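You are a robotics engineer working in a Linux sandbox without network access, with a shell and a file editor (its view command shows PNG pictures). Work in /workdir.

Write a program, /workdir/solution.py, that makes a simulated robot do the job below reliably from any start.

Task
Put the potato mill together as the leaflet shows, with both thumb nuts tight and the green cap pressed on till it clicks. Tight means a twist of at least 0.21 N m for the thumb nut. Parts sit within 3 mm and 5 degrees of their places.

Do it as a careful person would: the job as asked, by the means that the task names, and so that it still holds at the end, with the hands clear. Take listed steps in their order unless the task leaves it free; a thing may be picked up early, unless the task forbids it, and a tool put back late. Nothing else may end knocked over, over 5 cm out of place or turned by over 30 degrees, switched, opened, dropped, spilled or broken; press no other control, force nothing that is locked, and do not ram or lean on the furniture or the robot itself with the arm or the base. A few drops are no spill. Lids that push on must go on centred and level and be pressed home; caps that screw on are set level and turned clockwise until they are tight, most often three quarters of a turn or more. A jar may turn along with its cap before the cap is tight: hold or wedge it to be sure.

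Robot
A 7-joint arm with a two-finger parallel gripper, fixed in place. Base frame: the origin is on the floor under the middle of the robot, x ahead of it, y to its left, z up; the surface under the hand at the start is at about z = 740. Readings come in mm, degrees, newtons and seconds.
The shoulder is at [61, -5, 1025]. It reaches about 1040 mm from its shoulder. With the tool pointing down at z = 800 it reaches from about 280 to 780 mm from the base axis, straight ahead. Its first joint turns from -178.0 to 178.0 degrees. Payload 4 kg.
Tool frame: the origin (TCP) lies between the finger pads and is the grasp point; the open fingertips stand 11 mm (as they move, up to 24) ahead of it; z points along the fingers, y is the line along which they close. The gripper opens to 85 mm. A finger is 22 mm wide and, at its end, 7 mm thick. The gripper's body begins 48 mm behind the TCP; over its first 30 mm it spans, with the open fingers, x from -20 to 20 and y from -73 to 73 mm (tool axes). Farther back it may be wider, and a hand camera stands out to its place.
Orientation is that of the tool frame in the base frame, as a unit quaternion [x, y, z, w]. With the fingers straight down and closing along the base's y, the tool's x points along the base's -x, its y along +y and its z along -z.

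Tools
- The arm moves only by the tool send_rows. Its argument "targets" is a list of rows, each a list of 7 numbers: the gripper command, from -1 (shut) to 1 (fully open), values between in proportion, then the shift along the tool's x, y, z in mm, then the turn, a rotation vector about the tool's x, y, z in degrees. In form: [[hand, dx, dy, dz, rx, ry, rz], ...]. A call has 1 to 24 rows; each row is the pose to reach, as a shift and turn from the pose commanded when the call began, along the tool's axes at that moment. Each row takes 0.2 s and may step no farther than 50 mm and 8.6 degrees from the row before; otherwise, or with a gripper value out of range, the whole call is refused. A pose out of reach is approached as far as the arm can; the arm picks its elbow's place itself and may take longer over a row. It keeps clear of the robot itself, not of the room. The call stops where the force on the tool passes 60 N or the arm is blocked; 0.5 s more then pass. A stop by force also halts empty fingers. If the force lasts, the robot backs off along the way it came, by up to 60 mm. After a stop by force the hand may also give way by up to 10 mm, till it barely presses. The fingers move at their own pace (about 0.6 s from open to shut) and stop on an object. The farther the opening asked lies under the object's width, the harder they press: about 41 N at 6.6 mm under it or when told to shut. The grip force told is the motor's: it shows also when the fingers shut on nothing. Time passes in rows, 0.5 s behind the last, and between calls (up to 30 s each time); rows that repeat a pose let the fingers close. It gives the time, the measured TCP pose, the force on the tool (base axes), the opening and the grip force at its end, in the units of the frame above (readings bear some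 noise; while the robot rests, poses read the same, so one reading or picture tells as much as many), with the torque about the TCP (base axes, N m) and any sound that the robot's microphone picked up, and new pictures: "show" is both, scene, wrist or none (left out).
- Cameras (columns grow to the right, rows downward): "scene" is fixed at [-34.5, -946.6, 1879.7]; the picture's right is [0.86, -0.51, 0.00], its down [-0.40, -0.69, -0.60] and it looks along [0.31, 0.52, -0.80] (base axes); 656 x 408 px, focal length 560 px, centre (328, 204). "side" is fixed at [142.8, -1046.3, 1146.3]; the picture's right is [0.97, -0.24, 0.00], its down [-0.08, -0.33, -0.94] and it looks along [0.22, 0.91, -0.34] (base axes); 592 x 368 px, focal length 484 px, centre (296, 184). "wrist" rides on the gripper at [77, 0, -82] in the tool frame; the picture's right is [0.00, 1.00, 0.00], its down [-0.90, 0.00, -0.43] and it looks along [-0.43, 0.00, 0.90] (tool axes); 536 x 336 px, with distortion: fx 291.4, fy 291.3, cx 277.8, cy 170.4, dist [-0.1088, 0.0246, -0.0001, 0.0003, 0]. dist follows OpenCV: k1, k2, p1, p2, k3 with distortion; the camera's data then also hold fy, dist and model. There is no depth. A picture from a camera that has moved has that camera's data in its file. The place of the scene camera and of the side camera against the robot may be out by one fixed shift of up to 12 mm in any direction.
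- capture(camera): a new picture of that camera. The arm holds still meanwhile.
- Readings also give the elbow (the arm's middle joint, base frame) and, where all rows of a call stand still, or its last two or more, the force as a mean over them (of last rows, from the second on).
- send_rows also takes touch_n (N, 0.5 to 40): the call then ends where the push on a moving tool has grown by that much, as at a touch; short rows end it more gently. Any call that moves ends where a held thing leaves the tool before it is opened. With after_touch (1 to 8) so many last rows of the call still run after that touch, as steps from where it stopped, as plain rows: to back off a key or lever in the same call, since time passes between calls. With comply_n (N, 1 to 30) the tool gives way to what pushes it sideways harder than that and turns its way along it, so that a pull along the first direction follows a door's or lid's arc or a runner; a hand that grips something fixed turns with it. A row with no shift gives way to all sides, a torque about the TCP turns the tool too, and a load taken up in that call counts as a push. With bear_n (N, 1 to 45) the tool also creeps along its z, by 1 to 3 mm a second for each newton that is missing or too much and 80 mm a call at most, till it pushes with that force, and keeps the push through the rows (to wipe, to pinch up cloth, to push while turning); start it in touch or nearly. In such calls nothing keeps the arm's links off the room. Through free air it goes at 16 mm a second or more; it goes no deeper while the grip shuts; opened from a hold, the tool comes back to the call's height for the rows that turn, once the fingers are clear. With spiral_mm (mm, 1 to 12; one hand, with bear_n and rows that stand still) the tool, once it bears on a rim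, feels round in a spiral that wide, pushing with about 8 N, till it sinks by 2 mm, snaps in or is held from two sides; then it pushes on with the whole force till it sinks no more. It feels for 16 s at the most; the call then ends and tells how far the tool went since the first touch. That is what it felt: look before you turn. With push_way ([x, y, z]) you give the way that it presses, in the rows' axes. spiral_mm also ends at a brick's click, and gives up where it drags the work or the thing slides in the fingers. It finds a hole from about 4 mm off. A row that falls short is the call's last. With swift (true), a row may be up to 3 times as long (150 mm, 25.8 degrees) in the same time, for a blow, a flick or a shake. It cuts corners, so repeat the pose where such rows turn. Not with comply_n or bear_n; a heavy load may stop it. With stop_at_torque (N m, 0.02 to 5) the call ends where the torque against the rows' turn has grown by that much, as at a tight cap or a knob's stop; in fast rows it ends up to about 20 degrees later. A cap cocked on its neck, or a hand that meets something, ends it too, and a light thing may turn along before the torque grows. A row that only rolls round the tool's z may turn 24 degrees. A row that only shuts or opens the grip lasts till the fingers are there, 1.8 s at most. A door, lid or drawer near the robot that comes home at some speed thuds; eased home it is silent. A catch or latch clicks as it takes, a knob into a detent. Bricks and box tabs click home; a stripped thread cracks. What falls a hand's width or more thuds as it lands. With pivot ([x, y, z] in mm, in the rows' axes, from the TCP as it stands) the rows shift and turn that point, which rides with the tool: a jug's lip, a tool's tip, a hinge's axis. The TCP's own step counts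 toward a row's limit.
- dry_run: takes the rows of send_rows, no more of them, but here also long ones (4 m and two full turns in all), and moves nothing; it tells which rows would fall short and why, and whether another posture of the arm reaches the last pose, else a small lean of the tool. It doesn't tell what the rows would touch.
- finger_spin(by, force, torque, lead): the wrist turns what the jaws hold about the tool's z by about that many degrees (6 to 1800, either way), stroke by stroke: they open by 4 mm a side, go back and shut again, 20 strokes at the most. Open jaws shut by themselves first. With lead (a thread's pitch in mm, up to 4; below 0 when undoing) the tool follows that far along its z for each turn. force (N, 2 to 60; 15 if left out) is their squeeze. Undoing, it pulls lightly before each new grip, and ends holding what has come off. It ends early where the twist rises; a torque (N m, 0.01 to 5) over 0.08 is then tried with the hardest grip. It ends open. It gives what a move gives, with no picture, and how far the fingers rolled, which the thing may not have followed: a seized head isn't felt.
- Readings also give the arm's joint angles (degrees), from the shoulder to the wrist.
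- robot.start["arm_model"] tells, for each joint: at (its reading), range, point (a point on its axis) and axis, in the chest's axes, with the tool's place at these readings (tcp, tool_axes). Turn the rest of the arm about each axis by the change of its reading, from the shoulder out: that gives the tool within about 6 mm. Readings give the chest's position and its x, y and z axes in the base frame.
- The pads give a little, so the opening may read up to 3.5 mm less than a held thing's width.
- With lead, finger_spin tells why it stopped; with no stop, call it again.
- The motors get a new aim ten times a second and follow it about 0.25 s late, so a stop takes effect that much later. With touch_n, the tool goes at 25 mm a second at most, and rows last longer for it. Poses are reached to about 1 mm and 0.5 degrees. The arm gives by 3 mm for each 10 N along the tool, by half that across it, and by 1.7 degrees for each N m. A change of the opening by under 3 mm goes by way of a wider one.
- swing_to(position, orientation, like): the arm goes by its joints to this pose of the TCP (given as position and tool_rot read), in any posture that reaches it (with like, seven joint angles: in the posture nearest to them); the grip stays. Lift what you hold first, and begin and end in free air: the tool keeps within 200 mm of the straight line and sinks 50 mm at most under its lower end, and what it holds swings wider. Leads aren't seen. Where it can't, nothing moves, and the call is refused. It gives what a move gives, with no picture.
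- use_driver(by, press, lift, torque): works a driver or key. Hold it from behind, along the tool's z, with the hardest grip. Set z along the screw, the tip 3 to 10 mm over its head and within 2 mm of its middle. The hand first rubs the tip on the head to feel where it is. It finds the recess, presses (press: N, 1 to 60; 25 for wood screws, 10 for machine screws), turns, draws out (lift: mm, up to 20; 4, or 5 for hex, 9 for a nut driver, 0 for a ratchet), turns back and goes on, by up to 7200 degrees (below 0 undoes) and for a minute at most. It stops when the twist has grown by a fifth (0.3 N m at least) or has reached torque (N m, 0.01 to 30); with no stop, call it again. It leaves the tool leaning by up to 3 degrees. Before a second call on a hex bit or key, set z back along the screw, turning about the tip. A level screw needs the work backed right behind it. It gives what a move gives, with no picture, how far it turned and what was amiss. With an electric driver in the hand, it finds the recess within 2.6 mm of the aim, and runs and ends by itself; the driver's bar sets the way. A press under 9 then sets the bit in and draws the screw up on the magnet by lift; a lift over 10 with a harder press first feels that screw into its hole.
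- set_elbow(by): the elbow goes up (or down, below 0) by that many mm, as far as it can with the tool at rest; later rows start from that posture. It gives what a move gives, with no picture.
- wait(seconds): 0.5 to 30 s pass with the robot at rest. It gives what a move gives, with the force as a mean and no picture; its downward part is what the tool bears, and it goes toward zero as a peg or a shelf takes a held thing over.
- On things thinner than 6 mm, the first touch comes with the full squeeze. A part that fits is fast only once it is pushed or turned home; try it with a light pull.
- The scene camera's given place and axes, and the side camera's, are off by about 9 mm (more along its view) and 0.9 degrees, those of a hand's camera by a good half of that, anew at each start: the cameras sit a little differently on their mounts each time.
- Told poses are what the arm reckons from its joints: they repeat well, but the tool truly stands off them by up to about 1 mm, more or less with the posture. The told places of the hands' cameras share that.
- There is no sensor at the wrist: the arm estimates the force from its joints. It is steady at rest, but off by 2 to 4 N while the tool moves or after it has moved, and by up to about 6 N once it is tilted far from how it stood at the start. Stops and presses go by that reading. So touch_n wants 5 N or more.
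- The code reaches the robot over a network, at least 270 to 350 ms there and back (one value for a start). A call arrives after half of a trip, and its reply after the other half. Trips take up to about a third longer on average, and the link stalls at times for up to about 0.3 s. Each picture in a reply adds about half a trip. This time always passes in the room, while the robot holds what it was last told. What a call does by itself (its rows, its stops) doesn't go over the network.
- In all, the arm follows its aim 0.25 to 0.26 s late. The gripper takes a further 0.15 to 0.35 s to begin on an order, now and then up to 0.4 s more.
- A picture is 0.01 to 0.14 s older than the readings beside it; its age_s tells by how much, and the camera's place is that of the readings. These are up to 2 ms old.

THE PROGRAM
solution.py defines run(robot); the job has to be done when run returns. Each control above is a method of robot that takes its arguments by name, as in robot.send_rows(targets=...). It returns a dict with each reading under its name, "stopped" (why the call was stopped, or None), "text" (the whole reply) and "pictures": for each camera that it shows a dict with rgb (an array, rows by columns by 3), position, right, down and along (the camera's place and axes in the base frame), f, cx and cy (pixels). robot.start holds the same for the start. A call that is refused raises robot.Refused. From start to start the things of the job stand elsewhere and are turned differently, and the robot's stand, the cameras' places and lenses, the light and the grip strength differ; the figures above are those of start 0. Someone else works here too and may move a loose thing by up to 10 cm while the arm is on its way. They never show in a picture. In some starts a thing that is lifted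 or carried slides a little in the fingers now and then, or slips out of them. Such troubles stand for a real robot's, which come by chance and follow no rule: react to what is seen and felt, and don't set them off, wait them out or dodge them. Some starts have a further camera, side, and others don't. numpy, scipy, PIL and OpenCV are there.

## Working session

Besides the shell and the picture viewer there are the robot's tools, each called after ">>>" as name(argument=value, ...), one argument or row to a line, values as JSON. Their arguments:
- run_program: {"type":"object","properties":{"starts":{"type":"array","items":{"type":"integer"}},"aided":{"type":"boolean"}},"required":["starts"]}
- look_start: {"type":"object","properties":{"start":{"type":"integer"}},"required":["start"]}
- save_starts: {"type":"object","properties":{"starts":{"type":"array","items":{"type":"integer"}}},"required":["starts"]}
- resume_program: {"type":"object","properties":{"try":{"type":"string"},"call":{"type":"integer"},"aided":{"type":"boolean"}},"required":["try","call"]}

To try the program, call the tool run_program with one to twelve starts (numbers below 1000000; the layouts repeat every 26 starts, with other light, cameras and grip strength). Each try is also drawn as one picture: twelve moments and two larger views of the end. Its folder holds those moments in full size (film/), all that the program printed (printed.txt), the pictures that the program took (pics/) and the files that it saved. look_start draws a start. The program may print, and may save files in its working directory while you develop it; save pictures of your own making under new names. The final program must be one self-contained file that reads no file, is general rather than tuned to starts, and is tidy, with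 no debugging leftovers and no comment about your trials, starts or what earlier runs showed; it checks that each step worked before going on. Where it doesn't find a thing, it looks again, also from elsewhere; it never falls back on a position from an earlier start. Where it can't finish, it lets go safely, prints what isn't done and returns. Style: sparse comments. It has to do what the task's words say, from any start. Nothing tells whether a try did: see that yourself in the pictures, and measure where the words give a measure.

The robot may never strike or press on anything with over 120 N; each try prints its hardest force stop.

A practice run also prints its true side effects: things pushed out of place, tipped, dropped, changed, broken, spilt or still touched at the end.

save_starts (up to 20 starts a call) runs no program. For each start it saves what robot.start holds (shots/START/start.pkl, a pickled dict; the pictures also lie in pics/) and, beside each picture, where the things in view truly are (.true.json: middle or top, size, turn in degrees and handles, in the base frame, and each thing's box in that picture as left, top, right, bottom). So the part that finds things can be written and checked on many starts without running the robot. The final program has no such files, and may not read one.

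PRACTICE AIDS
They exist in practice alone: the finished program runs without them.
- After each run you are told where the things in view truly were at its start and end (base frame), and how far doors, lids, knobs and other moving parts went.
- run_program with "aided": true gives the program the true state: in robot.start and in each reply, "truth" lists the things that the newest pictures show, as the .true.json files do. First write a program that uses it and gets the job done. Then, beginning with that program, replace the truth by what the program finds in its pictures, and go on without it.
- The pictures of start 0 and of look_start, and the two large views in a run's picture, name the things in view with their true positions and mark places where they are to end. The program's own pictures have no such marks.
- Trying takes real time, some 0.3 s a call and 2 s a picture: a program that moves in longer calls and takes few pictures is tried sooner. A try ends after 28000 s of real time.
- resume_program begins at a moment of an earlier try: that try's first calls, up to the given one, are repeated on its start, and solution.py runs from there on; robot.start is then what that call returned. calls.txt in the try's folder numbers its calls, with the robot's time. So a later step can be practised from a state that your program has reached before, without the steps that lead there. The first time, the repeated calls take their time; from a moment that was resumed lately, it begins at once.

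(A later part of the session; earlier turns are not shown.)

```bash
cd /workdir; mkdir -p dev view; cat > dev/survey.py <<'E'
import pickle,json,glob,numpy as np,cv2
for s in range(40):
    try: d=pickle.load(open(f'shots/{s}/start.pkl','rb'))
    except: continue
    T={}
    for f in glob.glob(f'shots/{s}/pics/*.true.json'):
        for t in json.load(open(f))['things']:
            T[(t['name'],tuple(t['centre']))]=t
    print('==',s,d['position'],d['tool_rot'],d['joint angles'],list(d['pictures']),np.round(d['pictures']['scene']['position']),d['pictures']['scene']['f'],d['pictures']['scene']['rgb'].shape,d['pictures']['wrist']['rgb'].shape,d['pictures']['wrist']['f'], d['arm_model']['point'][1], d['chest position'])
    if s<8 or s in(26,27):
      for k,t in sorted(T.items()):
        print('   ',t['name'],t['centre'],t['size'],t['yaw'],t['tilt'],t['foot_top_z'], {a:b for a,b in t.items() if a not in('name','centre','size','yaw','tilt','foot_top_z','box')})
E
python dev/survey.py
```

```text
== 0 [528.8, -125.2, 988.5] [0.0, 1.0, 0.0, 0.0] [11.2, 30.3, 42.7, 83.7, -20.8, 74.2, -146.8] ['scene', 'wrist', 'side'] [ -34. -947. 1880.] 560.5 (408, 656, 3) (336, 536, 3) 291.4 [61.0, -5.3, 0.0] [-0.0, -0.1, 1024.9]
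    black sleeve [331.0, -244.0, 770.0] [20.0, 20.0, 60.0] -90.0 0 [740.0, 800.0] {}
    black sleeve [570.0, -433.0, 770.0] [20.0, 20.0, 60.0] -127.0 0 [740.0, 800.0] {}
    brass collar [418.0, -561.0, 752.0] [23.0, 22.0, 24.0] -116.0 0 [740.0, 764.0] {}
    bridge bar [279.0, -95.0, 746.0] [216.0, 32.0, 12.0] -89.0 0 [740.0, 752.0] {}
    catch bowl [285.0, 186.0, 766.0] [120.0, 120.0, 52.0] -26.0 0 [740.0, 792.0] {}
    cream sleeve [555.0, -277.0, 766.0] [20.0, 20.0, 52.0] 80.0 0 [740.0, 792.0] {}
    cream sleeve [572.0, -205.0, 766.0] [20.0, 20.0, 52.0] -85.0 0 [740.0, 792.0] {}
    end cap [375.0, -381.0, 749.0] [20.0, 20.0, 18.0] 49.0 0 [740.0, 758.0] {}
    leaflet [709.0, -142.0, 873.0] [420.0, 193.0, 265.0] -88.0 0 [740.0, 1005.0] {}
    mill base [440.0, -166.0, 821.0] [235.0, 140.0, 162.0] -85.0 0 [740.0, 902.0] {}
    mill crank [313.0, -484.0, 765.0] [126.0, 22.0, 50.0] -156.0 0 [740.0, 790.0] {}
    mill hopper [505.0, 189.0, 766.0] [214.0, 138.0, 52.0] -161.0 0 [740.0, 792.0] {}
    paddle spindle [222.0, -105.0, 788.0] [84.0, 24.0, 95.0] 73.0 0 [740.0, 835.0] {}
    sieve disc [246.0, -359.0, 749.0] [92.0, 92.0, 19.0] 101.0 0 [740.0, 759.0] {}
    thumb nut [339.0, -552.0, 747.0] [30.0, 30.0, 15.0] -86.0 0 [740.0, 755.0] {}
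    thumb nut [588.0, -518.0, 747.0] [30.0, 30.0, 15.0] 164.0 0 [740.0, 755.0] {}
== 1 [240.2, 365.5, 1077.9] [0.002, 1.0, 0.001, 0.0] [63.4, 13.3, -0.2, 85.4, 0.0, 81.3, 116.2] ['scene', 'wrist', 'side'] [7.470e+02 1.000e+00 1.433e+03] 560.5 (408, 656, 3) (336, 536, 3) 291.4 [64.8, -2.4, 0.0] [0.1, 0.1, 1024.9]
    black sleeve [228.0, 319.0, 770.0] [20.0, 20.0, 60.0] -84.0 0 [740.0, 800.0] {}
    black sleeve [395.0, 310.0, 770.0] [20.0, 20.0, 60.0] -165.0 0 [740.0, 800.0] {}
    brass collar [236.0, 534.0, 752.0] [23.0, 22.0, 24.0] 71.0 0 [740.0, 764.0] {}
    bridge bar [89.0, 308.0, 746.0] [216.0, 32.0, 12.0] 1.0 0 [740.0, 752.0] {}
    catch bowl [-178.0, 339.0, 766.0] [120.0, 120.0, 52.0] -93.0 0 [740.0, 792.0] {}
    cream sleeve [439.0, 372.0, 766.0] [20.0, 20.0, 52.0] -124.0 0 [740.0, 792.0] {}
    cream sleeve [481.0, 531.0, 776.0] [20.0, 20.0, 52.0] 54.0 0 [750.0, 802.0] {}
    end cap [-88.0, 293.0, 749.0] [20.0, 20.0, 18.0] 179.0 0 [740.0, 758.0] {}
    mill base [55.0, 479.0, 821.0] [235.0, 140.0, 162.0] -21.0 0 [740.0, 902.0] {}
    mill crank [393.0, 439.0, 765.0] [126.0, 22.0, 50.0] 4.0 0 [740.0, 790.0] {}
    mill hopper [-252.0, 534.0, 766.0] [214.0, 138.0, 52.0] -24.0 0 [740.0, 792.0] {}
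    paddle spindle [147.0, 306.0, 799.0] [84.0, 24.0, 95.0] -82.0 0 [752.0, 847.0] {}
    parts stand [391.0, 563.0, 756.0] [200.0, 125.0, 32.0] -1.0 0 [740.0, 772.0] {}
    sieve disc [307.0, 342.0, 749.0] [92.0, 92.0, 19.0] -4.0 0 [740.0, 759.0] {}
    thumb nut [496.0, 421.0, 747.0] [30.0, 30.0, 15.0] -5.0 0 [740.0, 755.0] {}
    thumb nut [520.0, 338.0, 747.0] [30.0, 30.0, 15.0] 104.0 0 [740.0, 755.0] {}
== 2 [457.7, -45.0, 1077.5] [0.001, 1.0, 0.0, 0.001] [121.0, -43.7, 78.7, 88.3, 43.4, 99.0, 141.9] ['scene', 'wrist', 'side'] [ 193.  -44. 1661.] 432.2 (408, 656, 3) (336, 536, 3) 291.4 [64.6, 2.8, 0.0] [-0.0, -0.1, 1024.8]
    black sleeve [344.0, 81.0, 770.0] [20.0, 20.0, 60.0] -15.0 0 [740.0, 800.0] {}
    black sleeve [820.0, 185.0, 770.0] [20.0, 20.0, 60.0] -60.0 0 [740.0, 800.0] {}
    brass collar [594.0, 44.0, 752.0] [23.0, 22.0, 24.0] 61.0 0 [740.0, 764.0] {}
    bridge bar [396.0, 485.0, 746.0] [216.0, 32.0, 12.0] -67.0 0 [740.0, 752.0] {}
    catch bowl [384.0, 765.0, 766.0] [120.0, 120.0, 52.0] -84.0 0 [740.0, 792.0] {}
    cream sleeve [546.0, 123.0, 776.0] [20.0, 20.0, 52.0] 139.0 0 [750.0, 802.0] {}
    cream sleeve [691.0, 209.0, 766.0] [20.0, 20.0, 52.0] -24.0 0 [740.0, 792.0] {}
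    end cap [304.0, 502.0, 749.0] [20.0, 20.0, 18.0] 21.0 0 [740.0, 758.0] {}
    mill base [565.0, 458.0, 821.0] [235.0, 140.0, 162.0] -97.0 0 [740.0, 902.0] {}
    mill crank [438.0, 132.0, 765.0] [126.0, 22.0, 50.0] -128.0 0 [740.0, 790.0] {}
    mill hopper [572.0, 761.0, 766.0] [214.0, 138.0, 52.0] -68.0 0 [740.0, 792.0] {}
    paddle spindle [400.0, 556.0, 753.0] [84.0, 24.0, 95.0] 177.0 102 [725.0, 780.0] {}
    parts stand [567.0, 196.0, 756.0] [200.0, 125.0, 32.0] -92.0 0 [740.0, 772.0] {}
    sieve disc [370.0, 285.0, 749.0] [92.0, 92.0, 19.0] -53.0 0 [740.0, 759.0] {}
    thumb nut [307.0, 37.0, 747.0] [30.0, 30.0, 15.0] 7.0 0 [740.0, 755.0] {}
    thumb nut [347.0, 128.0, 747.0] [30.0, 30.0, 15.0] -106.0 0 [740.0, 755.0] {}
== 3 [42.1, 447.7, 991.2] [0.002, 1.0, -0.001, -0.001] [91.9, 21.8, -0.2, 89.7, 0.0, 68.6, 87.7] ['scene', 'wrist', 'side'] [ 603.  111. 1658.] 474.1 (408, 656, 3) (336, 536, 3) 291.4 [65.4, 0.2, 0.0] [-0.1, -0.0, 1024.7]
    black sleeve [250.0, 375.0, 770.0] [20.0, 20.0, 60.0] -157.0 0 [740.0, 800.0] {}
    black sleeve [381.0, 677.0, 770.0] [20.0, 20.0, 60.0] -124.0 0 [740.0, 800.0] {}
    brass collar [582.0, 415.0, 752.0] [23.0, 22.0, 24.0] -33.0 0 [740.0, 764.0] {}
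    bridge bar [113.0, 394.0, 746.0] [216.0, 32.0, 12.0] 70.0 0 [740.0, 752.0] {}
    catch bowl [-82.0, 358.0, 766.0] [120.0, 120.0, 52.0] 165.0 0 [740.0, 792.0] {}
    cream sleeve [461.0, 576.0, 776.0] [20.0, 20.0, 52.0] 17.0 0 [750.0, 802.0] {}
    cream sleeve [512.0, 660.0, 766.0] [20.0, 20.0, 52.0] -159.0 0 [740.0, 792.0] {}
    end cap [27.0, 473.0, 749.0] [20.0, 20.0, 18.0] 67.0 0 [740.0, 758.0] {}
    leaflet [242.0, 808.0, 873.0] [420.0, 193.0, 265.0] 0.0 0 [740.0, 1005.0] {}
    mill base [262.0, 555.0, 821.0] [235.0, 140.0, 162.0] -96.0 0 [740.0, 902.0] {}
    mill crank [509.0, 353.0, 765.0] [126.0, 22.0, 50.0] 105.0 0 [740.0, 790.0] {}
    mill hopper [-152.0, 588.0, 766.0] [214.0, 138.0, 52.0] -178.0 0 [740.0, 792.0] {}
    paddle spindle [80.0, 583.0, 788.0] [84.0, 24.0, 95.0] -95.0 0 [740.0, 835.0] {}
    sieve disc [378.0, 352.0, 749.0] [92.0, 92.0, 19.0] 59.0 0 [740.0, 759.0] {}
    thumb nut [480.0, 453.0, 747.0] [30.0, 30.0, 15.0] -177.0 0 [740.0, 755.0] {}
    thumb nut [599.0, 352.0, 747.0] [30.0, 30.0, 15.0] 97.0 0 [740.0, 755.0] {}
== 4 [438.9, 137.2, 1040.4] [-0.001, 1.0, 0.0, 0.0] [-9.8, 17.8, -39.7, 90.7, 11.6, 75.6, 148.6] ['scene', 'wrist', 'side'] [ 650. -422. 1544.] 554.9 (408, 656, 3) (336, 536, 3) 291.4 [59.1, -5.3, 0.0] [0.1, -0.1, 1024.7]
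    black sleeve [250.0, 336.0, 770.0] [20.0, 20.0, 60.0] -63.0 0 [740.0, 800.0] {}
    black sleeve [777.0, 272.0, 770.0] [20.0, 20.0, 60.0] -147.0 0 [740.0, 800.0] {}
    brass collar [507.0, 117.0, 752.0] [23.0, 22.0, 24.0] 128.0 0 [740.0, 764.0] {}
    bridge bar [262.0, 256.0, 746.0] [216.0, 32.0, 12.0] -45.0 0 [740.0, 752.0] {}
    catch bowl [103.0, 405.0, 766.0] [120.0, 120.0, 52.0] -58.0 0 [740.0, 792.0] {}
    cream sleeve [522.0, 407.0, 766.0] [20.0, 20.0, 52.0] 20.0 0 [740.0, 792.0] {}
    cream sleeve [612.0, -12.0, 766.0] [20.0, 20.0, 52.0] -132.0 0 [740.0, 792.0] {}
    end cap [360.0, 533.0, 749.0] [20.0, 20.0, 18.0] 63.0 0 [740.0, 758.0] {}
    mill base [416.0, 333.0, 821.0] [235.0, 140.0, 162.0] -39.0 0 [740.0, 902.0] {}
    mill crank [821.0, 176.0, 765.0] [126.0, 22.0, 50.0] -126.0 0 [740.0, 790.0] {}
    mill hopper [188.0, 597.0, 766.0] [214.0, 138.0, 52.0] 137.0 0 [740.0, 792.0] {}
    paddle spindle [294.0, 226.0, 799.0] [84.0, 24.0, 95.0] -139.0 0 [752.0, 847.0] {}
    parts stand [631.0, 186.0, 756.0] [200.0, 125.0, 32.0] -45.0 0 [740.0, 772.0] {}
    sieve disc [395.0, 115.0, 749.0] [92.0, 92.0, 19.0] 143.0 0 [740.0, 759.0] {}
    thumb nut [503.0, -39.0, 747.0] [30.0, 30.0, 15.0] -53.0 0 [740.0, 755.0] {}
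    thumb nut [609.0, 63.0, 747.0] [30.0, 30.0, 15.0] -124.0 0 [740.0, 755.0] {}
== 5 [412.0, 204.6, 1010.6] [0.0, 1.0, 0.0, 0.0] [4.7, 18.9, -34.1, 94.1, 11.1, 70.4, 138.9] ['scene', 'wrist', 'side'] [ 705.  187. 1629.] 445.7 (408, 656, 3) (336, 536, 3) 291.4 [60.4, -5.4, 0.0] [0.1, -0.1, 1024.8]
    black sleeve [128.0, 325.0, 770.0] [20.0, 20.0, 60.0] -8.0 0 [740.0, 800.0] {}
    black sleeve [476.0, 696.0, 770.0] [20.0, 20.0, 60.0] -4.0 0 [740.0, 800.0] {}
    brass collar [554.0, 391.0, 752.0] [23.0, 22.0, 24.0] -65.0 0 [740.0, 764.0] {}
    bridge bar [207.0, 407.0, 746.0] [216.0, 32.0, 12.0] -15.0 0 [740.0, 752.0] {}
    catch bowl [-110.0, 440.0, 766.0] [120.0, 120.0, 52.0] -9.0 0 [740.0, 792.0] {}
    cream sleeve [342.0, 606.0, 776.0] [20.0, 20.0, 52.0] -14.0 0 [750.0, 802.0] {}
    cream sleeve [595.0, 433.0, 766.0] [20.0, 20.0, 52.0] -173.0 0 [740.0, 792.0] {}
    end cap [176.0, 653.0, 749.0] [20.0, 20.0, 18.0] 158.0 0 [740.0, 758.0] {}
    mill base [142.0, 549.0, 821.0] [235.0, 140.0, 162.0] 179.0 0 [740.0, 902.0] {}
    mill crank [440.0, 470.0, 765.0] [126.0, 22.0, 50.0] -17.0 0 [740.0, 790.0] {}
    mill hopper [-148.0, 687.0, 766.0] [214.0, 138.0, 52.0] -118.0 0 [740.0, 792.0] {}
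    paddle spindle [299.0, 300.0, 788.0] [84.0, 24.0, 95.0] -177.0 0 [740.0, 835.0] {}
    sieve disc [395.0, 380.0, 749.0] [92.0, 92.0, 19.0] 0.0 0 [740.0, 759.0] {}
    thumb nut [485.0, 359.0, 747.0] [30.0, 30.0, 15.0] -100.0 0 [740.0, 755.0] {}
    thumb nut [560.0, 480.0, 747.0] [30.0, 30.0, 15.0] -176.0 0 [740.0, 755.0] {}
== 6 [327.8, 322.4, 1054.2] [0.0, 1.0, 0.0, 0.0] [50.0, 15.4, -0.1, 86.8, 0.0, 77.7, 129.9] ['scene', 'wrist', 'side'] [ 988.   61. 1715.] 560.5 (408, 656, 3) (336, 536, 3) 291.4 [64.1, -3.5, 0.0] [-0.1, -0.1, 1024.7]
    black sleeve [126.0, 599.0, 770.0] [20.0, 20.0, 60.0] -132.0 0 [740.0, 800.0] {}
    black sleeve [252.0, 499.0, 780.0] [20.0, 20.0, 60.0] -114.0 0 [750.0, 810.0] {}
    brass collar [482.0, 428.0, 752.0] [23.0, 22.0, 24.0] 15.0 0 [740.0, 764.0] {}
    bridge bar [68.0, 292.0, 746.0] [216.0, 32.0, 12.0] 176.0 0 [740.0, 752.0] {}
    catch bowl [-192.0, 389.0, 766.0] [120.0, 120.0, 52.0] -45.0 0 [740.0, 792.0] {}
    cream sleeve [-17.0, 349.0, 766.0] [20.0, 20.0, 52.0] 157.0 0 [740.0, 792.0] {}
    cream sleeve [177.0, 598.0, 766.0] [20.0, 20.0, 52.0] -67.0 0 [740.0, 792.0] {}
    end cap [67.0, 620.0, 749.0] [20.0, 20.0, 18.0] -77.0 0 [740.0, 758.0] {}
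    mill base [47.0, 468.0, 821.0] [235.0, 140.0, 162.0] -9.0 0 [740.0, 902.0] {}
    mill crank [416.0, 339.0, 765.0] [126.0, 22.0, 50.0] -179.0 0 [740.0, 790.0] {}
    mill hopper [-302.0, 601.0, 766.0] [214.0, 138.0, 52.0] 9.0 0 [740.0, 792.0] {}
    paddle spindle [-23.0, 617.0, 788.0] [84.0, 24.0, 95.0] -169.0 0 [740.0, 835.0] {}
    parts stand [335.0, 553.0, 756.0] [200.0, 125.0, 32.0] 15.0 0 [740.0, 772.0] {}
    sieve disc [270.0, 305.0, 749.0] [92.0, 92.0, 19.0] 40.0 0 [740.0, 759.0] {}
    thumb nut [223.0, 414.0, 747.0] [30.0, 30.0, 15.0] 117.0 0 [740.0, 755.0] {}
    thumb nut [417.0, 273.0, 747.0] [30.0, 30.0, 15.0] 40.0 0 [740.0, 755.0] {}
== 7 [310.5, 339.0, 1036.2] [0.0, 1.0, 0.0, 0.0] [52.0, 16.4, -1.7, 88.9, 0.5, 74.7, 126.2] ['scene', 'wrist', 'side'] [ 597. -288. 1692.] 450.5 (408, 656, 3) (336, 536, 3) 291.4 [64.2, -3.3, 0.0] [-0.1, -0.2, 1024.9]
    black sleeve [689.0, 131.0, 780.0] [20.0, 20.0, 60.0] 52.0 0 [750.0, 810.0] {}
    black sleeve [800.0, 233.0, 770.0] [20.0, 20.0, 60.0] -8.0 0 [740.0, 800.0] {}
    brass collar [725.0, -79.0, 752.0] [23.0, 22.0, 24.0] 134.0 0 [740.0, 764.0] {}
    bridge bar [441.0, 250.0, 746.0] [216.0, 32.0, 12.0] 143.0 0 [740.0, 752.0] {}
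    catch bowl [272.0, 451.0, 766.0] [120.0, 120.0, 52.0] -165.0 0 [740.0, 792.0] {}
    cream sleeve [630.0, 23.0, 766.0] [20.0, 20.0, 52.0] 57.0 0 [740.0, 792.0] {}
    cream sleeve [665.0, -6.0, 766.0] [20.0, 20.0, 52.0] 119.0 0 [740.0, 792.0] {}
    end cap [361.0, 236.0, 749.0] [20.0, 20.0, 18.0] -163.0 0 [740.0, 758.0] {}
    mill base [551.0, 347.0, 821.0] [235.0, 140.0, 162.0] -45.0 0 [740.0, 902.0] {}
    mill crank [781.0, 2.0, 765.0] [126.0, 22.0, 50.0] -142.0 0 [740.0, 790.0] {}
    mill hopper [374.0, 606.0, 766.0] [214.0, 138.0, 52.0] -53.0 0 [740.0, 792.0] {}
    paddle spindle [731.0, 343.0, 788.0] [84.0, 24.0, 95.0] -22.0 0 [740.0, 835.0] {}
    sieve disc [569.0, 111.0, 749.0] [92.0, 92.0, 19.0] -154.0 0 [740.0, 759.0] {}
    thumb nut [666.0, 67.0, 747.0] [30.0, 30.0, 15.0] 139.0 0 [740.0, 755.0] {}
    thumb nut [919.0, 124.0, 747.0] [30.0, 30.0, 15.0] 113.0 0 [740.0, 755.0] {}
== 8 [-27.5, 459.1, 1036.7] [0.0, 1.0, 0.0, 0.0] [92.5, 23.1, -12.3, 79.7, 4.9, 77.7, 75.1] ['scene', 'wrist', 'side'] [ 771.  -47. 1417.] 513.4 (408, 656, 3) (336, 536, 3) 291.4 [65.4, 0.2, 0.0] [0.0, -0.1, 1025.1]
== 9 [-18.7, 375.7, 1054.0] [0.0, 1.0, 0.0, 0.0] [89.6, 11.5, -14.9, 92.6, 3.0, 76.4, 75.1] ['scene', 'wrist', 'side'] [ 675.  150. 1628.] 540.4 (408, 656, 3) (336, 536, 3) 291.4 [65.4, 0.0, 0.0] [-0.1, -0.2, 1024.7]
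== 10 [66.3, 454.7, 1060.7] [0.0, 1.0, 0.001, 0.001] [89.1, 20.0, -0.1, 79.2, 0.1, 80.7, 90.9] ['scene', 'wrist', 'side'] [6.870e+02 1.000e+00 1.562e+03] 515.5 (408, 656, 3) (336, 536, 3) 291.4 [65.4, -0.1, 0.0] [0.1, -0.0, 1024.8]
== 11 [261.9, -449.1, 994.5] [0.0, 1.0, 0.0, 0.0] [-64.9, 27.2, 1.7, 80.4, -0.8, 72.5, -113.3] ['scene', 'wrist', 'side'] [ 575. -687. 1651.] 481.9 (408, 656, 3) (336, 536, 3) 291.4 [55.1, -2.3, 0.0] [0.1, 0.0, 1024.9]
== 12 [268.2, -328.8, 1064.6] [0.001, 1.0, 0.0, 0.0] [-56.3, 11.1, 1.9, 90.5, -0.4, 78.4, -121.8] ['scene', 'wrist', 'side'] [  -74. -1048.  1646.] 560.5 (408, 656, 3) (336, 536, 3) 291.4 [55.5, -3.0, 0.0] [-0.0, 0.2, 1024.9]
== 13 [486.6, 242.0, 1041.4] [0.0, 1.0, 0.0, 0.001] [14.6, 27.6, -24.9, 73.8, 11.4, 80.9, 141.3] ['scene', 'wrist', 'side'] [ 768.  388. 1533.] 468.5 (408, 656, 3) (336, 536, 3) 291.4 [61.3, -5.2, 0.0] [-0.0, 0.1, 1024.9]
== 14 [-45.9, 457.3, 1035.1] [0.0, 1.0, 0.0, 0.0] [93.9, 23.6, -13.8, 79.4, 5.6, 77.7, 72.2] ['scene', 'wrist', 'side'] [ 803.  164. 1488.] 496.9 (408, 656, 3) (336, 536, 3) 291.4 [65.4, 0.4, 0.0] [0.1, -0.0, 1024.7]
== 15 [-14.5, 445.5, 1077.5] [-0.001, 1.0, 0.001, 0.0] [93.8, 19.6, -8.2, 76.9, 2.8, 83.5, 78.3] ['scene', 'wrist', 'side'] [ 867.  121. 1426.] 474.8 (408, 656, 3) (336, 536, 3) 291.4 [65.4, 0.4, 0.0] [-0.0, -0.1, 1024.5]
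== 16 [28.6, 375.1, 1080.6] [0.001, 1.0, 0.0, 0.0] [94.3, 9.0, -0.2, 90.2, 0.0, 80.8, 85.4] ['scene', 'wrist', 'side'] [ 768. -136. 1374.] 551.7 (408, 656, 3) (336, 536, 3) 291.4 [65.4, 0.4, 0.0] [0.1, 0.1, 1024.9]
== 17 [65.6, 455.0, 1046.7] [0.0, 1.0, 0.0, -0.001] [89.2, 20.4, 0.1, 81.1, -0.1, 78.4, 90.9] ['scene', 'wrist', 'side'] [ 674.  251. 1591.] 447.6 (408, 656, 3) (336, 536, 3) 291.4 [65.4, -0.1, 0.0] [-0.1, -0.0, 1024.8]
== 18 [307.3, 342.0, 1085.8] [0.0, 1.0, 0.0, 0.0] [52.7, 15.2, -1.7, 81.4, 0.5, 83.5, 125.6] ['scene', 'wrist', 'side'] [1022. -156. 1677.] 560.5 (408, 656, 3) (336, 536, 3) 291.4 [64.3, -3.3, 0.0] [-0.1, 0.1, 1024.8]
== 19 [225.6, 400.4, 1074.6] [0.0, 1.0, 0.0, 0.0] [65.6, 16.9, -2.4, 81.1, 0.7, 82.0, 112.0] ['scene', 'wrist', 'side'] [ 933.  210. 1474.] 477.9 (408, 656, 3) (336, 536, 3) 291.4 [64.9, -2.2, 0.0] [0.0, -0.1, 1024.8]
== 20 [193.8, 417.2, 1084.4] [0.0, 1.0, 0.0, 0.0] [72.1, 17.3, 0.1, 78.6, 0.0, 84.0, 108.0] ['scene', 'wrist', 'side'] [ 757.  185. 1728.] 446.1 (408, 656, 3) (336, 536, 3) 291.4 [65.1, -1.7, 0.0] [-0.1, 0.2, 1024.8]
== 21 [405.0, 217.7, 1094.2] [0.0, 1.0, 0.0, 0.0] [8.0, 15.8, -32.9, 81.8, 8.6, 84.9, 139.4] ['scene', 'wrist', 'side'] [ 991.  -92. 1584.] 560.5 (408, 656, 3) (336, 536, 3) 291.4 [60.7, -5.3, 0.0] [-0.1, 0.2, 1024.8]
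== 22 [-27.4, 492.7, 996.4] [0.0, 1.0, 0.0, 0.0] [95.6, 28.6, -7.0, 78.1, 3.5, 73.5, 77.2] ['scene', 'wrist', 'side'] [ 785. -161. 1484.] 560.5 (408, 656, 3) (336, 536, 3) 291.4 [65.4, 0.5, 0.0] [0.1, -0.1, 1024.8]
== 23 [-165.5, 434.6, 1005.4] [0.0, 1.0, 0.001, 0.0] [96.1, 30.8, -35.5, 78.7, 17.9, 76.1, 48.0] ['scene', 'wrist', 'side'] [ 637. -112. 1490.] 534.7 (408, 656, 3) (336, 536, 3) 291.4 [65.3, 0.6, 0.0] [-0.0, 0.0, 1024.9]
== 24 [490.9, 140.8, 1006.1] [0.0, 1.0, 0.0, 0.0] [-11.6, 28.6, -46.5, 85.7, 21.1, 74.7, 143.0] ['scene', 'wrist', 'side'] [1245. -181. 2007.] 560.5 (408, 656, 3) (336, 536, 3) 291.4 [58.9, -5.3, 0.0] [-0.0, 0.0, 1024.7]
== 25 [442.9, 121.4, 1069.3] [-0.001, 1.0, -0.002, 0.001] [-26.0, 24.1, -65.0, 86.2, 22.1, 83.7, 140.6] ['scene', 'wrist', 'side'] [ 824.   57. 1477.] 488.4 (408, 656, 3) (336, 536, 3) 291.4 [57.6, -4.8, 0.0] [0.1, 0.2, 1025.0]
== 26 [239.6, -447.1, 1008.7] [0.0, 1.0, 0.0, 0.0] [-67.5, 25.3, 1.1, 80.8, -0.4, 74.0, -111.4] ['scene', 'wrist', 'side'] [  54. -935. 1372.] 507.1 (408, 656, 3) (336, 536, 3) 291.4 [55.0, -2.1, 0.0] [0.0, 0.1, 1024.9]
    black sleeve [331.0, -244.0, 770.0] [20.0, 20.0, 60.0] -90.0 0 [740.0, 800.0] {}
    black sleeve [570.0, -433.0, 770.0] [20.0, 20.0, 60.0] -127.0 0 [740.0, 800.0] {}
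    brass collar [418.0, -561.0, 752.0] [23.0, 22.0, 24.0] -116.0 0 [740.0, 764.0] {}
    bridge bar [279.0, -95.0, 746.0] [216.0, 32.0, 12.0] -89.0 0 [740.0, 752.0] {}
    catch bowl [285.0, 186.0, 766.0] [120.0, 120.0, 52.0] -26.0 0 [740.0, 792.0] {}
    cream sleeve [555.0, -277.0, 766.0] [20.0, 20.0, 52.0] 80.0 0 [740.0, 792.0] {}
    cream sleeve [572.0, -205.0, 766.0] [20.0, 20.0, 52.0] -85.0 0 [740.0, 792.0] {}
    end cap [375.0, -381.0, 749.0] [20.0, 20.0, 18.0] 49.0 0 [740.0, 758.0] {}
    mill base [440.0, -166.0, 821.0] [235.0, 140.0, 162.0] -85.0 0 [740.0, 902.0] {}
    mill crank [313.0, -484.0, 765.0] [126.0, 22.0, 50.0] -156.0 0 [740.0, 790.0] {}
    mill hopper [505.0, 189.0, 766.0] [214.0, 138.0, 52.0] -161.0 0 [740.0, 792.0] {}
    paddle spindle [222.0, -105.0, 788.0] [84.0, 24.0, 95.0] 73.0 0 [740.0, 835.0] {}
    parts stand [477.0, -415.0, 756.0] [200.0, 125.0, 32.0] -90.0 0 [740.0, 772.0] {}
    sieve disc [246.0, -359.0, 749.0] [92.0, 92.0, 19.0] 101.0 0 [740.0, 759.0] {}
    thumb nut [339.0, -552.0, 747.0] [30.0, 30.0, 15.0] -86.0 0 [740.0, 755.0] {}
    thumb nut [588.0, -518.0, 747.0] [30.0, 30.0, 15.0] 164.0 0 [740.0, 755.0] {}
== 27 [-37.6, 449.0, 1022.0] [0.0, 1.0, 0.0, 0.0] [93.1, 22.6, -13.3, 83.3, 5.2, 74.7, 73.2] ['scene', 'wrist', 'side'] [ 983.  -50. 1705.] 560.5 (408, 656, 3) (336, 536, 3) 291.4 [65.4, 0.3, 0.0] [0.0, 0.0, 1024.9]
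    black sleeve [228.0, 319.0, 770.0] [20.0, 20.0, 60.0] -84.0 0 [740.0, 800.0] {}
    black sleeve [395.0, 310.0, 770.0] [20.0, 20.0, 60.0] -165.0 0 [740.0, 800.0] {}
    brass collar [236.0, 534.0, 752.0] [23.0, 22.0, 24.0] 71.0 0 [740.0, 764.0] {}
    bridge bar [89.0, 308.0, 746.0] [216.0, 32.0, 12.0] 1.0 0 [740.0, 752.0] {}
    catch bowl [-178.0, 339.0, 766.0] [120.0, 120.0, 52.0] -93.0 0 [740.0, 792.0] {}
    cream sleeve [439.0, 372.0, 766.0] [20.0, 20.0, 52.0] -124.0 0 [740.0, 792.0] {}
    cream sleeve [481.0, 531.0, 776.0] [20.0, 20.0, 52.0] 54.0 0 [750.0, 802.0] {}
    end cap [-88.0, 293.0, 749.0] [20.0, 20.0, 18.0] 179.0 0 [740.0, 758.0] {}
    leaflet [120.0, 753.0, 873.0] [420.0, 193.0, 265.0] 3.0 0 [740.0, 1005.0] {}
    mill base [55.0, 479.0, 821.0] [235.0, 140.0, 162.0] -21.0 0 [740.0, 902.0] {}
    mill crank [393.0, 439.0, 765.0] [126.0, 22.0, 50.0] 4.0 0 [740.0, 790.0] {}
    mill hopper [-252.0, 534.0, 766.0] [214.0, 138.0, 52.0] -24.0 0 [740.0, 792.0] {}
    paddle spindle [147.0, 306.0, 799.0] [84.0, 24.0, 95.0] -82.0 0 [752.0, 847.0] {}
    sieve disc [307.0, 342.0, 749.0] [92.0, 92.0, 19.0] -4.0 0 [740.0, 759.0] {}
    thumb nut [496.0, 421.0, 747.0] [30.0, 30.0, 15.0] -5.0 0 [740.0, 755.0] {}
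    thumb nut [520.0, 338.0, 747.0] [30.0, 30.0, 15.0] 104.0 0 [740.0, 755.0] {}
== 28 [325.8, 277.7, 1021.1] [0.0, 1.0, 0.0, 0.0] [44.4, 12.2, -2.1, 97.4, 0.4, 70.4, 133.4] ['scene', 'wrist', 'side'] [1080.  573. 1604.] 511.2 (408, 656, 3) (336, 536, 3) 291.4 [63.8, -3.8, 0.0] [0.1, -0.1, 1024.7]
== 29 [498.3, 150.5, 1028.1] [0.0, 1.0, 0.0, 0.0] [-11.4, 30.1, -50.1, 80.7, 23.0, 79.8, 141.2] ['scene', 'wrist', 'side'] [ 838.  198. 1496.] 464.4 (408, 656, 3) (336, 536, 3) 291.4 [58.9, -5.3, 0.0] [0.0, 0.0, 1024.8]
== 30 [449.4, 98.1, 1055.5] [0.0, 1.0, 0.001, 0.001] [-20.5, 18.6, -47.1, 88.7, 13.8, 78.6, 152.1] ['scene', 'wrist', 'side'] [ 585. -491. 1489.] 560.5 (408, 656, 3) (336, 536, 3) 291.4 [58.1, -5.0, 0.0] [-0.1, 0.2, 1024.8]
== 31 [475.8, 262.3, 1010.1] [0.0, 1.0, 0.001, 0.0] [21.8, 27.7, -16.5, 78.0, 7.8, 75.4, 141.4] ['scene', 'wrist', 'side'] [ 892.   40. 1890.] 560.5 (408, 656, 3) (336, 536, 3) 291.4 [62.0, -5.0, 0.0] [0.0, 0.3, 1024.7]
== 32 [-123.8, 442.9, 1054.3] [0.0, 1.0, 0.0, 0.0] [90.8, 27.8, -36.3, 74.0, 16.2, 83.3, 54.3] ['scene', 'wrist', 'side'] [ 594.   15. 1572.] 477.1 (408, 656, 3) (336, 536, 3) 291.4 [65.4, 0.1, 0.0] [-0.0, -0.0, 1024.9]
== 33 [399.0, -229.3, 1093.5] [-0.001, 1.0, 0.0, 0.001] [-16.6, 13.4, 23.3, 83.2, -5.3, 84.5, -140.1] ['scene', 'wrist', 'side'] [ 712. -485. 1535.] 500.4 (408, 656, 3) (336, 536, 3) 291.4 [58.5, -5.1, 0.0] [-0.0, 0.1, 1024.9]
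== 34 [387.1, 294.9, 1071.7] [0.0, 1.0, 0.0, -0.001] [39.2, 18.1, -3.7, 80.0, 1.1, 82.0, 137.1] ['scene', 'wrist', 'side'] [ 925.  144. 1894.] 560.5 (408, 656, 3) (336, 536, 3) 291.4 [63.4, -4.2, 0.0] [0.0, -0.1, 1024.9]
== 35 [242.2, 390.8, 987.4] [0.0, 1.0, 0.0, 0.0] [66.2, 19.7, 1.9, 93.5, -0.7, 66.8, 115.8] ['scene', 'wrist', 'side'] [ 790.   84. 1486.] 555.8 (408, 656, 3) (336, 536, 3) 291.4 [64.9, -2.2, 0.0] [0.1, 0.0, 1024.7]
== 36 [450.3, 90.6, 1086.2] [0.001, 1.0, 0.0, 0.0] [-31.8, 24.4, -67.9, 83.7, 22.6, 86.9, 144.4] ['scene', 'wrist', 'side'] [ 784.  221. 1583.] 468.4 (408, 656, 3) (336, 536, 3) 291.4 [57.2, -4.6, 0.0] [0.2, -0.1, 1024.8]
== 37 [69.7, -454.3, 992.2] [0.0, 1.0, 0.0, 0.0] [-88.9, 22.5, 0.0, 88.4, 0.0, 69.1, -91.0] ['scene', 'wrist', 'side'] [  -8. -903. 1376.] 475.8 (408, 656, 3) (336, 536, 3) 291.4 [54.6, -0.1, 0.0] [0.0, 0.1, 1024.8]
== 38 [449.9, 94.5, 1034.2] [0.0, 1.0, 0.0, 0.0] [-29.8, 25.3, -63.8, 91.4, 23.1, 77.8, 143.2] ['scene', 'wrist', 'side'] [  35. -823. 1382.] 534.8 (408, 656, 3) (336, 536, 3) 291.4 [57.3, -4.7, 0.0] [-0.1, 0.0, 1024.7]
== 39 [417.4, 193.1, 1046.8] [0.0, 1.0, 0.001, 0.0] [1.1, 17.5, -36.5, 89.3, 10.5, 76.7, 141.3] ['scene', 'wrist', 'side'] [1008.   51. 1690.] 560.5 (408, 656, 3) (336, 536, 3) 291.4 [60.1, -5.4, 0.0] [0.1, -0.0, 1024.7]
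```

```bash
cd /workdir; cat > dev/mont.py <<'E'
import sys,cv2,numpy as np
def mont(files,out,cols=3,scale=1.0,labels=None):
    ims=[]
    for i,f in enumerate(files):
        im=cv2.imread(f) if isinstance(f,str) else f.copy()
        if scale!=1: im=cv2.resize(im,None,fx=scale,fy=scale,interpolation=cv2.INTER_CUBIC if scale>1 else cv2.INTER_AREA)
        l=labels[i] if labels else (f[-34:] if isinstance(f,str) else str(i))
        cv2.putText(im,l,(3,14),0,0.45,(0,255,255),1)
        ims.append(im)
    h=max(i.shape[0] for i in ims); w=max(i.shape[1] for i in ims)
    rows=(len(ims)+cols-1)//cols
    M=np.zeros((rows*h,cols*w,3),np.uint8)
    for i,im in enumerate(ims): M[i//cols*h:i//cols*h+im.shape[0],i%cols*w:i%cols*w+im.shape[1]]=im
    cv2.imwrite(out,M)
if __name__=='__main__':
    mont(sys.argv[4:],sys.argv[1],int(sys.argv[2]),float(sys.argv[3]))
E
python dev/mont.py view/a.png 3 1 $(for i in 2 3 4 5 6 7 8 9 10 11 12 13; do echo shots/$i/pics/000_scene.png; done)
python dev/mont.py view/b.png 3 1 $(for i in 14 15 16 17 18 19 20 21 22 23 24 25; do echo shots/$i/pics/000_scene.png; done)
cat > dev/s2.py <<'E'
import pickle,json,glob,numpy as np
def truth(s):
    T={}
    for f in glob.glob(f'shots/{s}/pics/*.true.json'):
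        for t in json.load(open(f))['things']:
            T[(t['name'],tuple(t['centre']))]=t
    return list(T.values())
if __name__=='__main__':
  for s in range(26):
    T=truth(s)+truth(s+26)
    U={(t['name'],tuple(t['centre'])):t for t in T}
    odd=[(t['name'],t['tilt'],t['foot_top_z']) for t in U.values() if t['tilt'] or t['foot_top_z'][0]!=740]
    b=[t for t in T if t['name']=='mill base'][0]
    r={}
    for t in U.values():
        if t['name'] not in('leaflet','parts stand'): r[t['name']+str(t['centre'][0])]=np.hypot(t['centre'][0]-60,t['centre'][1])
    print(s,len(U),b['centre'][:2],b['yaw'],'r',int(min(r.values())),min(r,key=r.get),int(max(r.values())),max(r,key=r.get),odd, {t['name'] for t in T}-{x['name'] for x in truth(0)}-{'parts stand'})
E
python dev/s2.py
```

```text
0 17 [440.0, -166.0] -85.0 r 193 paddle spindle222.0 739 thumb nut588.0 [] set()
1 17 [55.0, 479.0] -21.0 r 309 bridge bar89.0 677 cream sleeve481.0 [('paddle spindle', 0, [752.0, 847.0]), ('cream sleeve', 0, [750.0, 802.0])] set()
2 16 [565.0, 458.0] -97.0 r 249 thumb nut307.0 917 mill hopper572.0 [('paddle spindle', 102, [725.0, 780.0]), ('cream sleeve', 0, [750.0, 802.0])] set()
3 16 [262.0, 555.0] -96.0 r 385 catch bowl-82.0 799 cream sleeve512.0 [('cream sleeve', 0, [750.0, 802.0])] set()
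4 16 [416.0, 333.0] -39.0 r 325 paddle spindle294.0 781 mill crank821.0 [('paddle spindle', 0, [752.0, 847.0])] set()
5 16 [142.0, 549.0] 179.0 r 332 black sleeve128.0 810 black sleeve476.0 [('cream sleeve', 0, [750.0, 802.0])] set()
6 17 [47.0, 468.0] -9.0 r 292 bridge bar68.0 701 mill hopper-302.0 [('black sleeve', 0, [750.0, 810.0])] set()
7 15 [551.0, 347.0] -45.0 r 382 end cap361.0 867 thumb nut919.0 [('black sleeve', 0, [750.0, 810.0])] set()
8 16 [180.0, 544.0] 1.0 r 384 bridge bar150.0 845 black sleeve516.0 [('cream sleeve', 0, [750.0, 802.0]), ('black sleeve', 0, [750.0, 810.0])] set()
9 16 [112.0, 601.0] -5.0 r 422 bridge bar65.0 893 black sleeve514.0 [('cream sleeve', 0, [750.0, 802.0])] set()
10 16 [191.0, 483.0] 14.0 r 343 black sleeve264.0 732 brass collar622.0 [('paddle spindle', 97, [728.0, 769.0]), ('black sleeve', 90, [736.0, 762.0]), ('cream sleeve', 0, [750.0, 802.0]), ('cream sleeve', 0, [750.0, 802.0])] set()
11 17 [411.0, -164.0] -89.0 r 252 catch bowl283.0 691 thumb nut627.0 [('black sleeve', 0, [750.0, 810.0]), ('cream sleeve', 90, [736.0, 762.0])] set()
12 18 [518.0, -142.0] -3.0 r 233 bridge bar288.0 773 mill crank690.0 [('paddle spindle', 0, [750.0, 845.0])] set()
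13 15 [95.0, 585.0] 0.0 r 401 bridge bar54.0 755 paddle spindle323.0 [('black sleeve', 0, [750.0, 810.0])] set()
14 16 [84.0, 603.0] -1.0 r 438 paddle spindle203.0 881 cream sleeve489.0 [] set()
15 15 [189.0, 545.0] 90.0 r 368 bridge bar159.0 865 paddle spindle507.0 [] set()
16 15 [115.0, 543.0] -1.0 r 329 sieve disc70.0 817 cream sleeve540.0 [] set()
17 15 [173.0, 654.0] -178.0 r 423 paddle spindle216.0 829 black sleeve464.0 [] set()
18 16 [139.0, 469.0] -9.0 r 266 thumb nut139.0 810 paddle spindle435.0 [('black sleeve', 90, [736.0, 762.0]), ('cream sleeve', 0, [750.0, 802.0])] set()
19 15 [196.0, 533.0] -4.0 r 310 end cap81.0 793 mill crank629.0 [('paddle spindle', 0, [750.0, 845.0])] set()
20 15 [195.0, 553.0] 9.0 r 349 end cap-1.0 944 black sleeve633.0 [] set()
21 15 [-13.0, 529.0] 4.0 r 308 thumb nut205.0 756 paddle spindle380.0 [('black sleeve', 0, [750.0, 810.0])] set()
22 16 [120.0, 490.0] -91.0 r 307 thumb nut205.0 822 mill crank571.0 [] set()
23 16 [51.0, 500.0] -11.0 r 306 sieve disc191.0 806 paddle spindle396.0 [('cream sleeve', 90, [736.0, 762.0])] set()
24 15 [109.0, 506.0] -60.0 r 304 bridge bar51.0 692 paddle spindle376.0 [] set()
25 15 [142.0, 507.0] 9.0 r 287 end cap16.0 810 paddle spindle486.0 [] set()
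```

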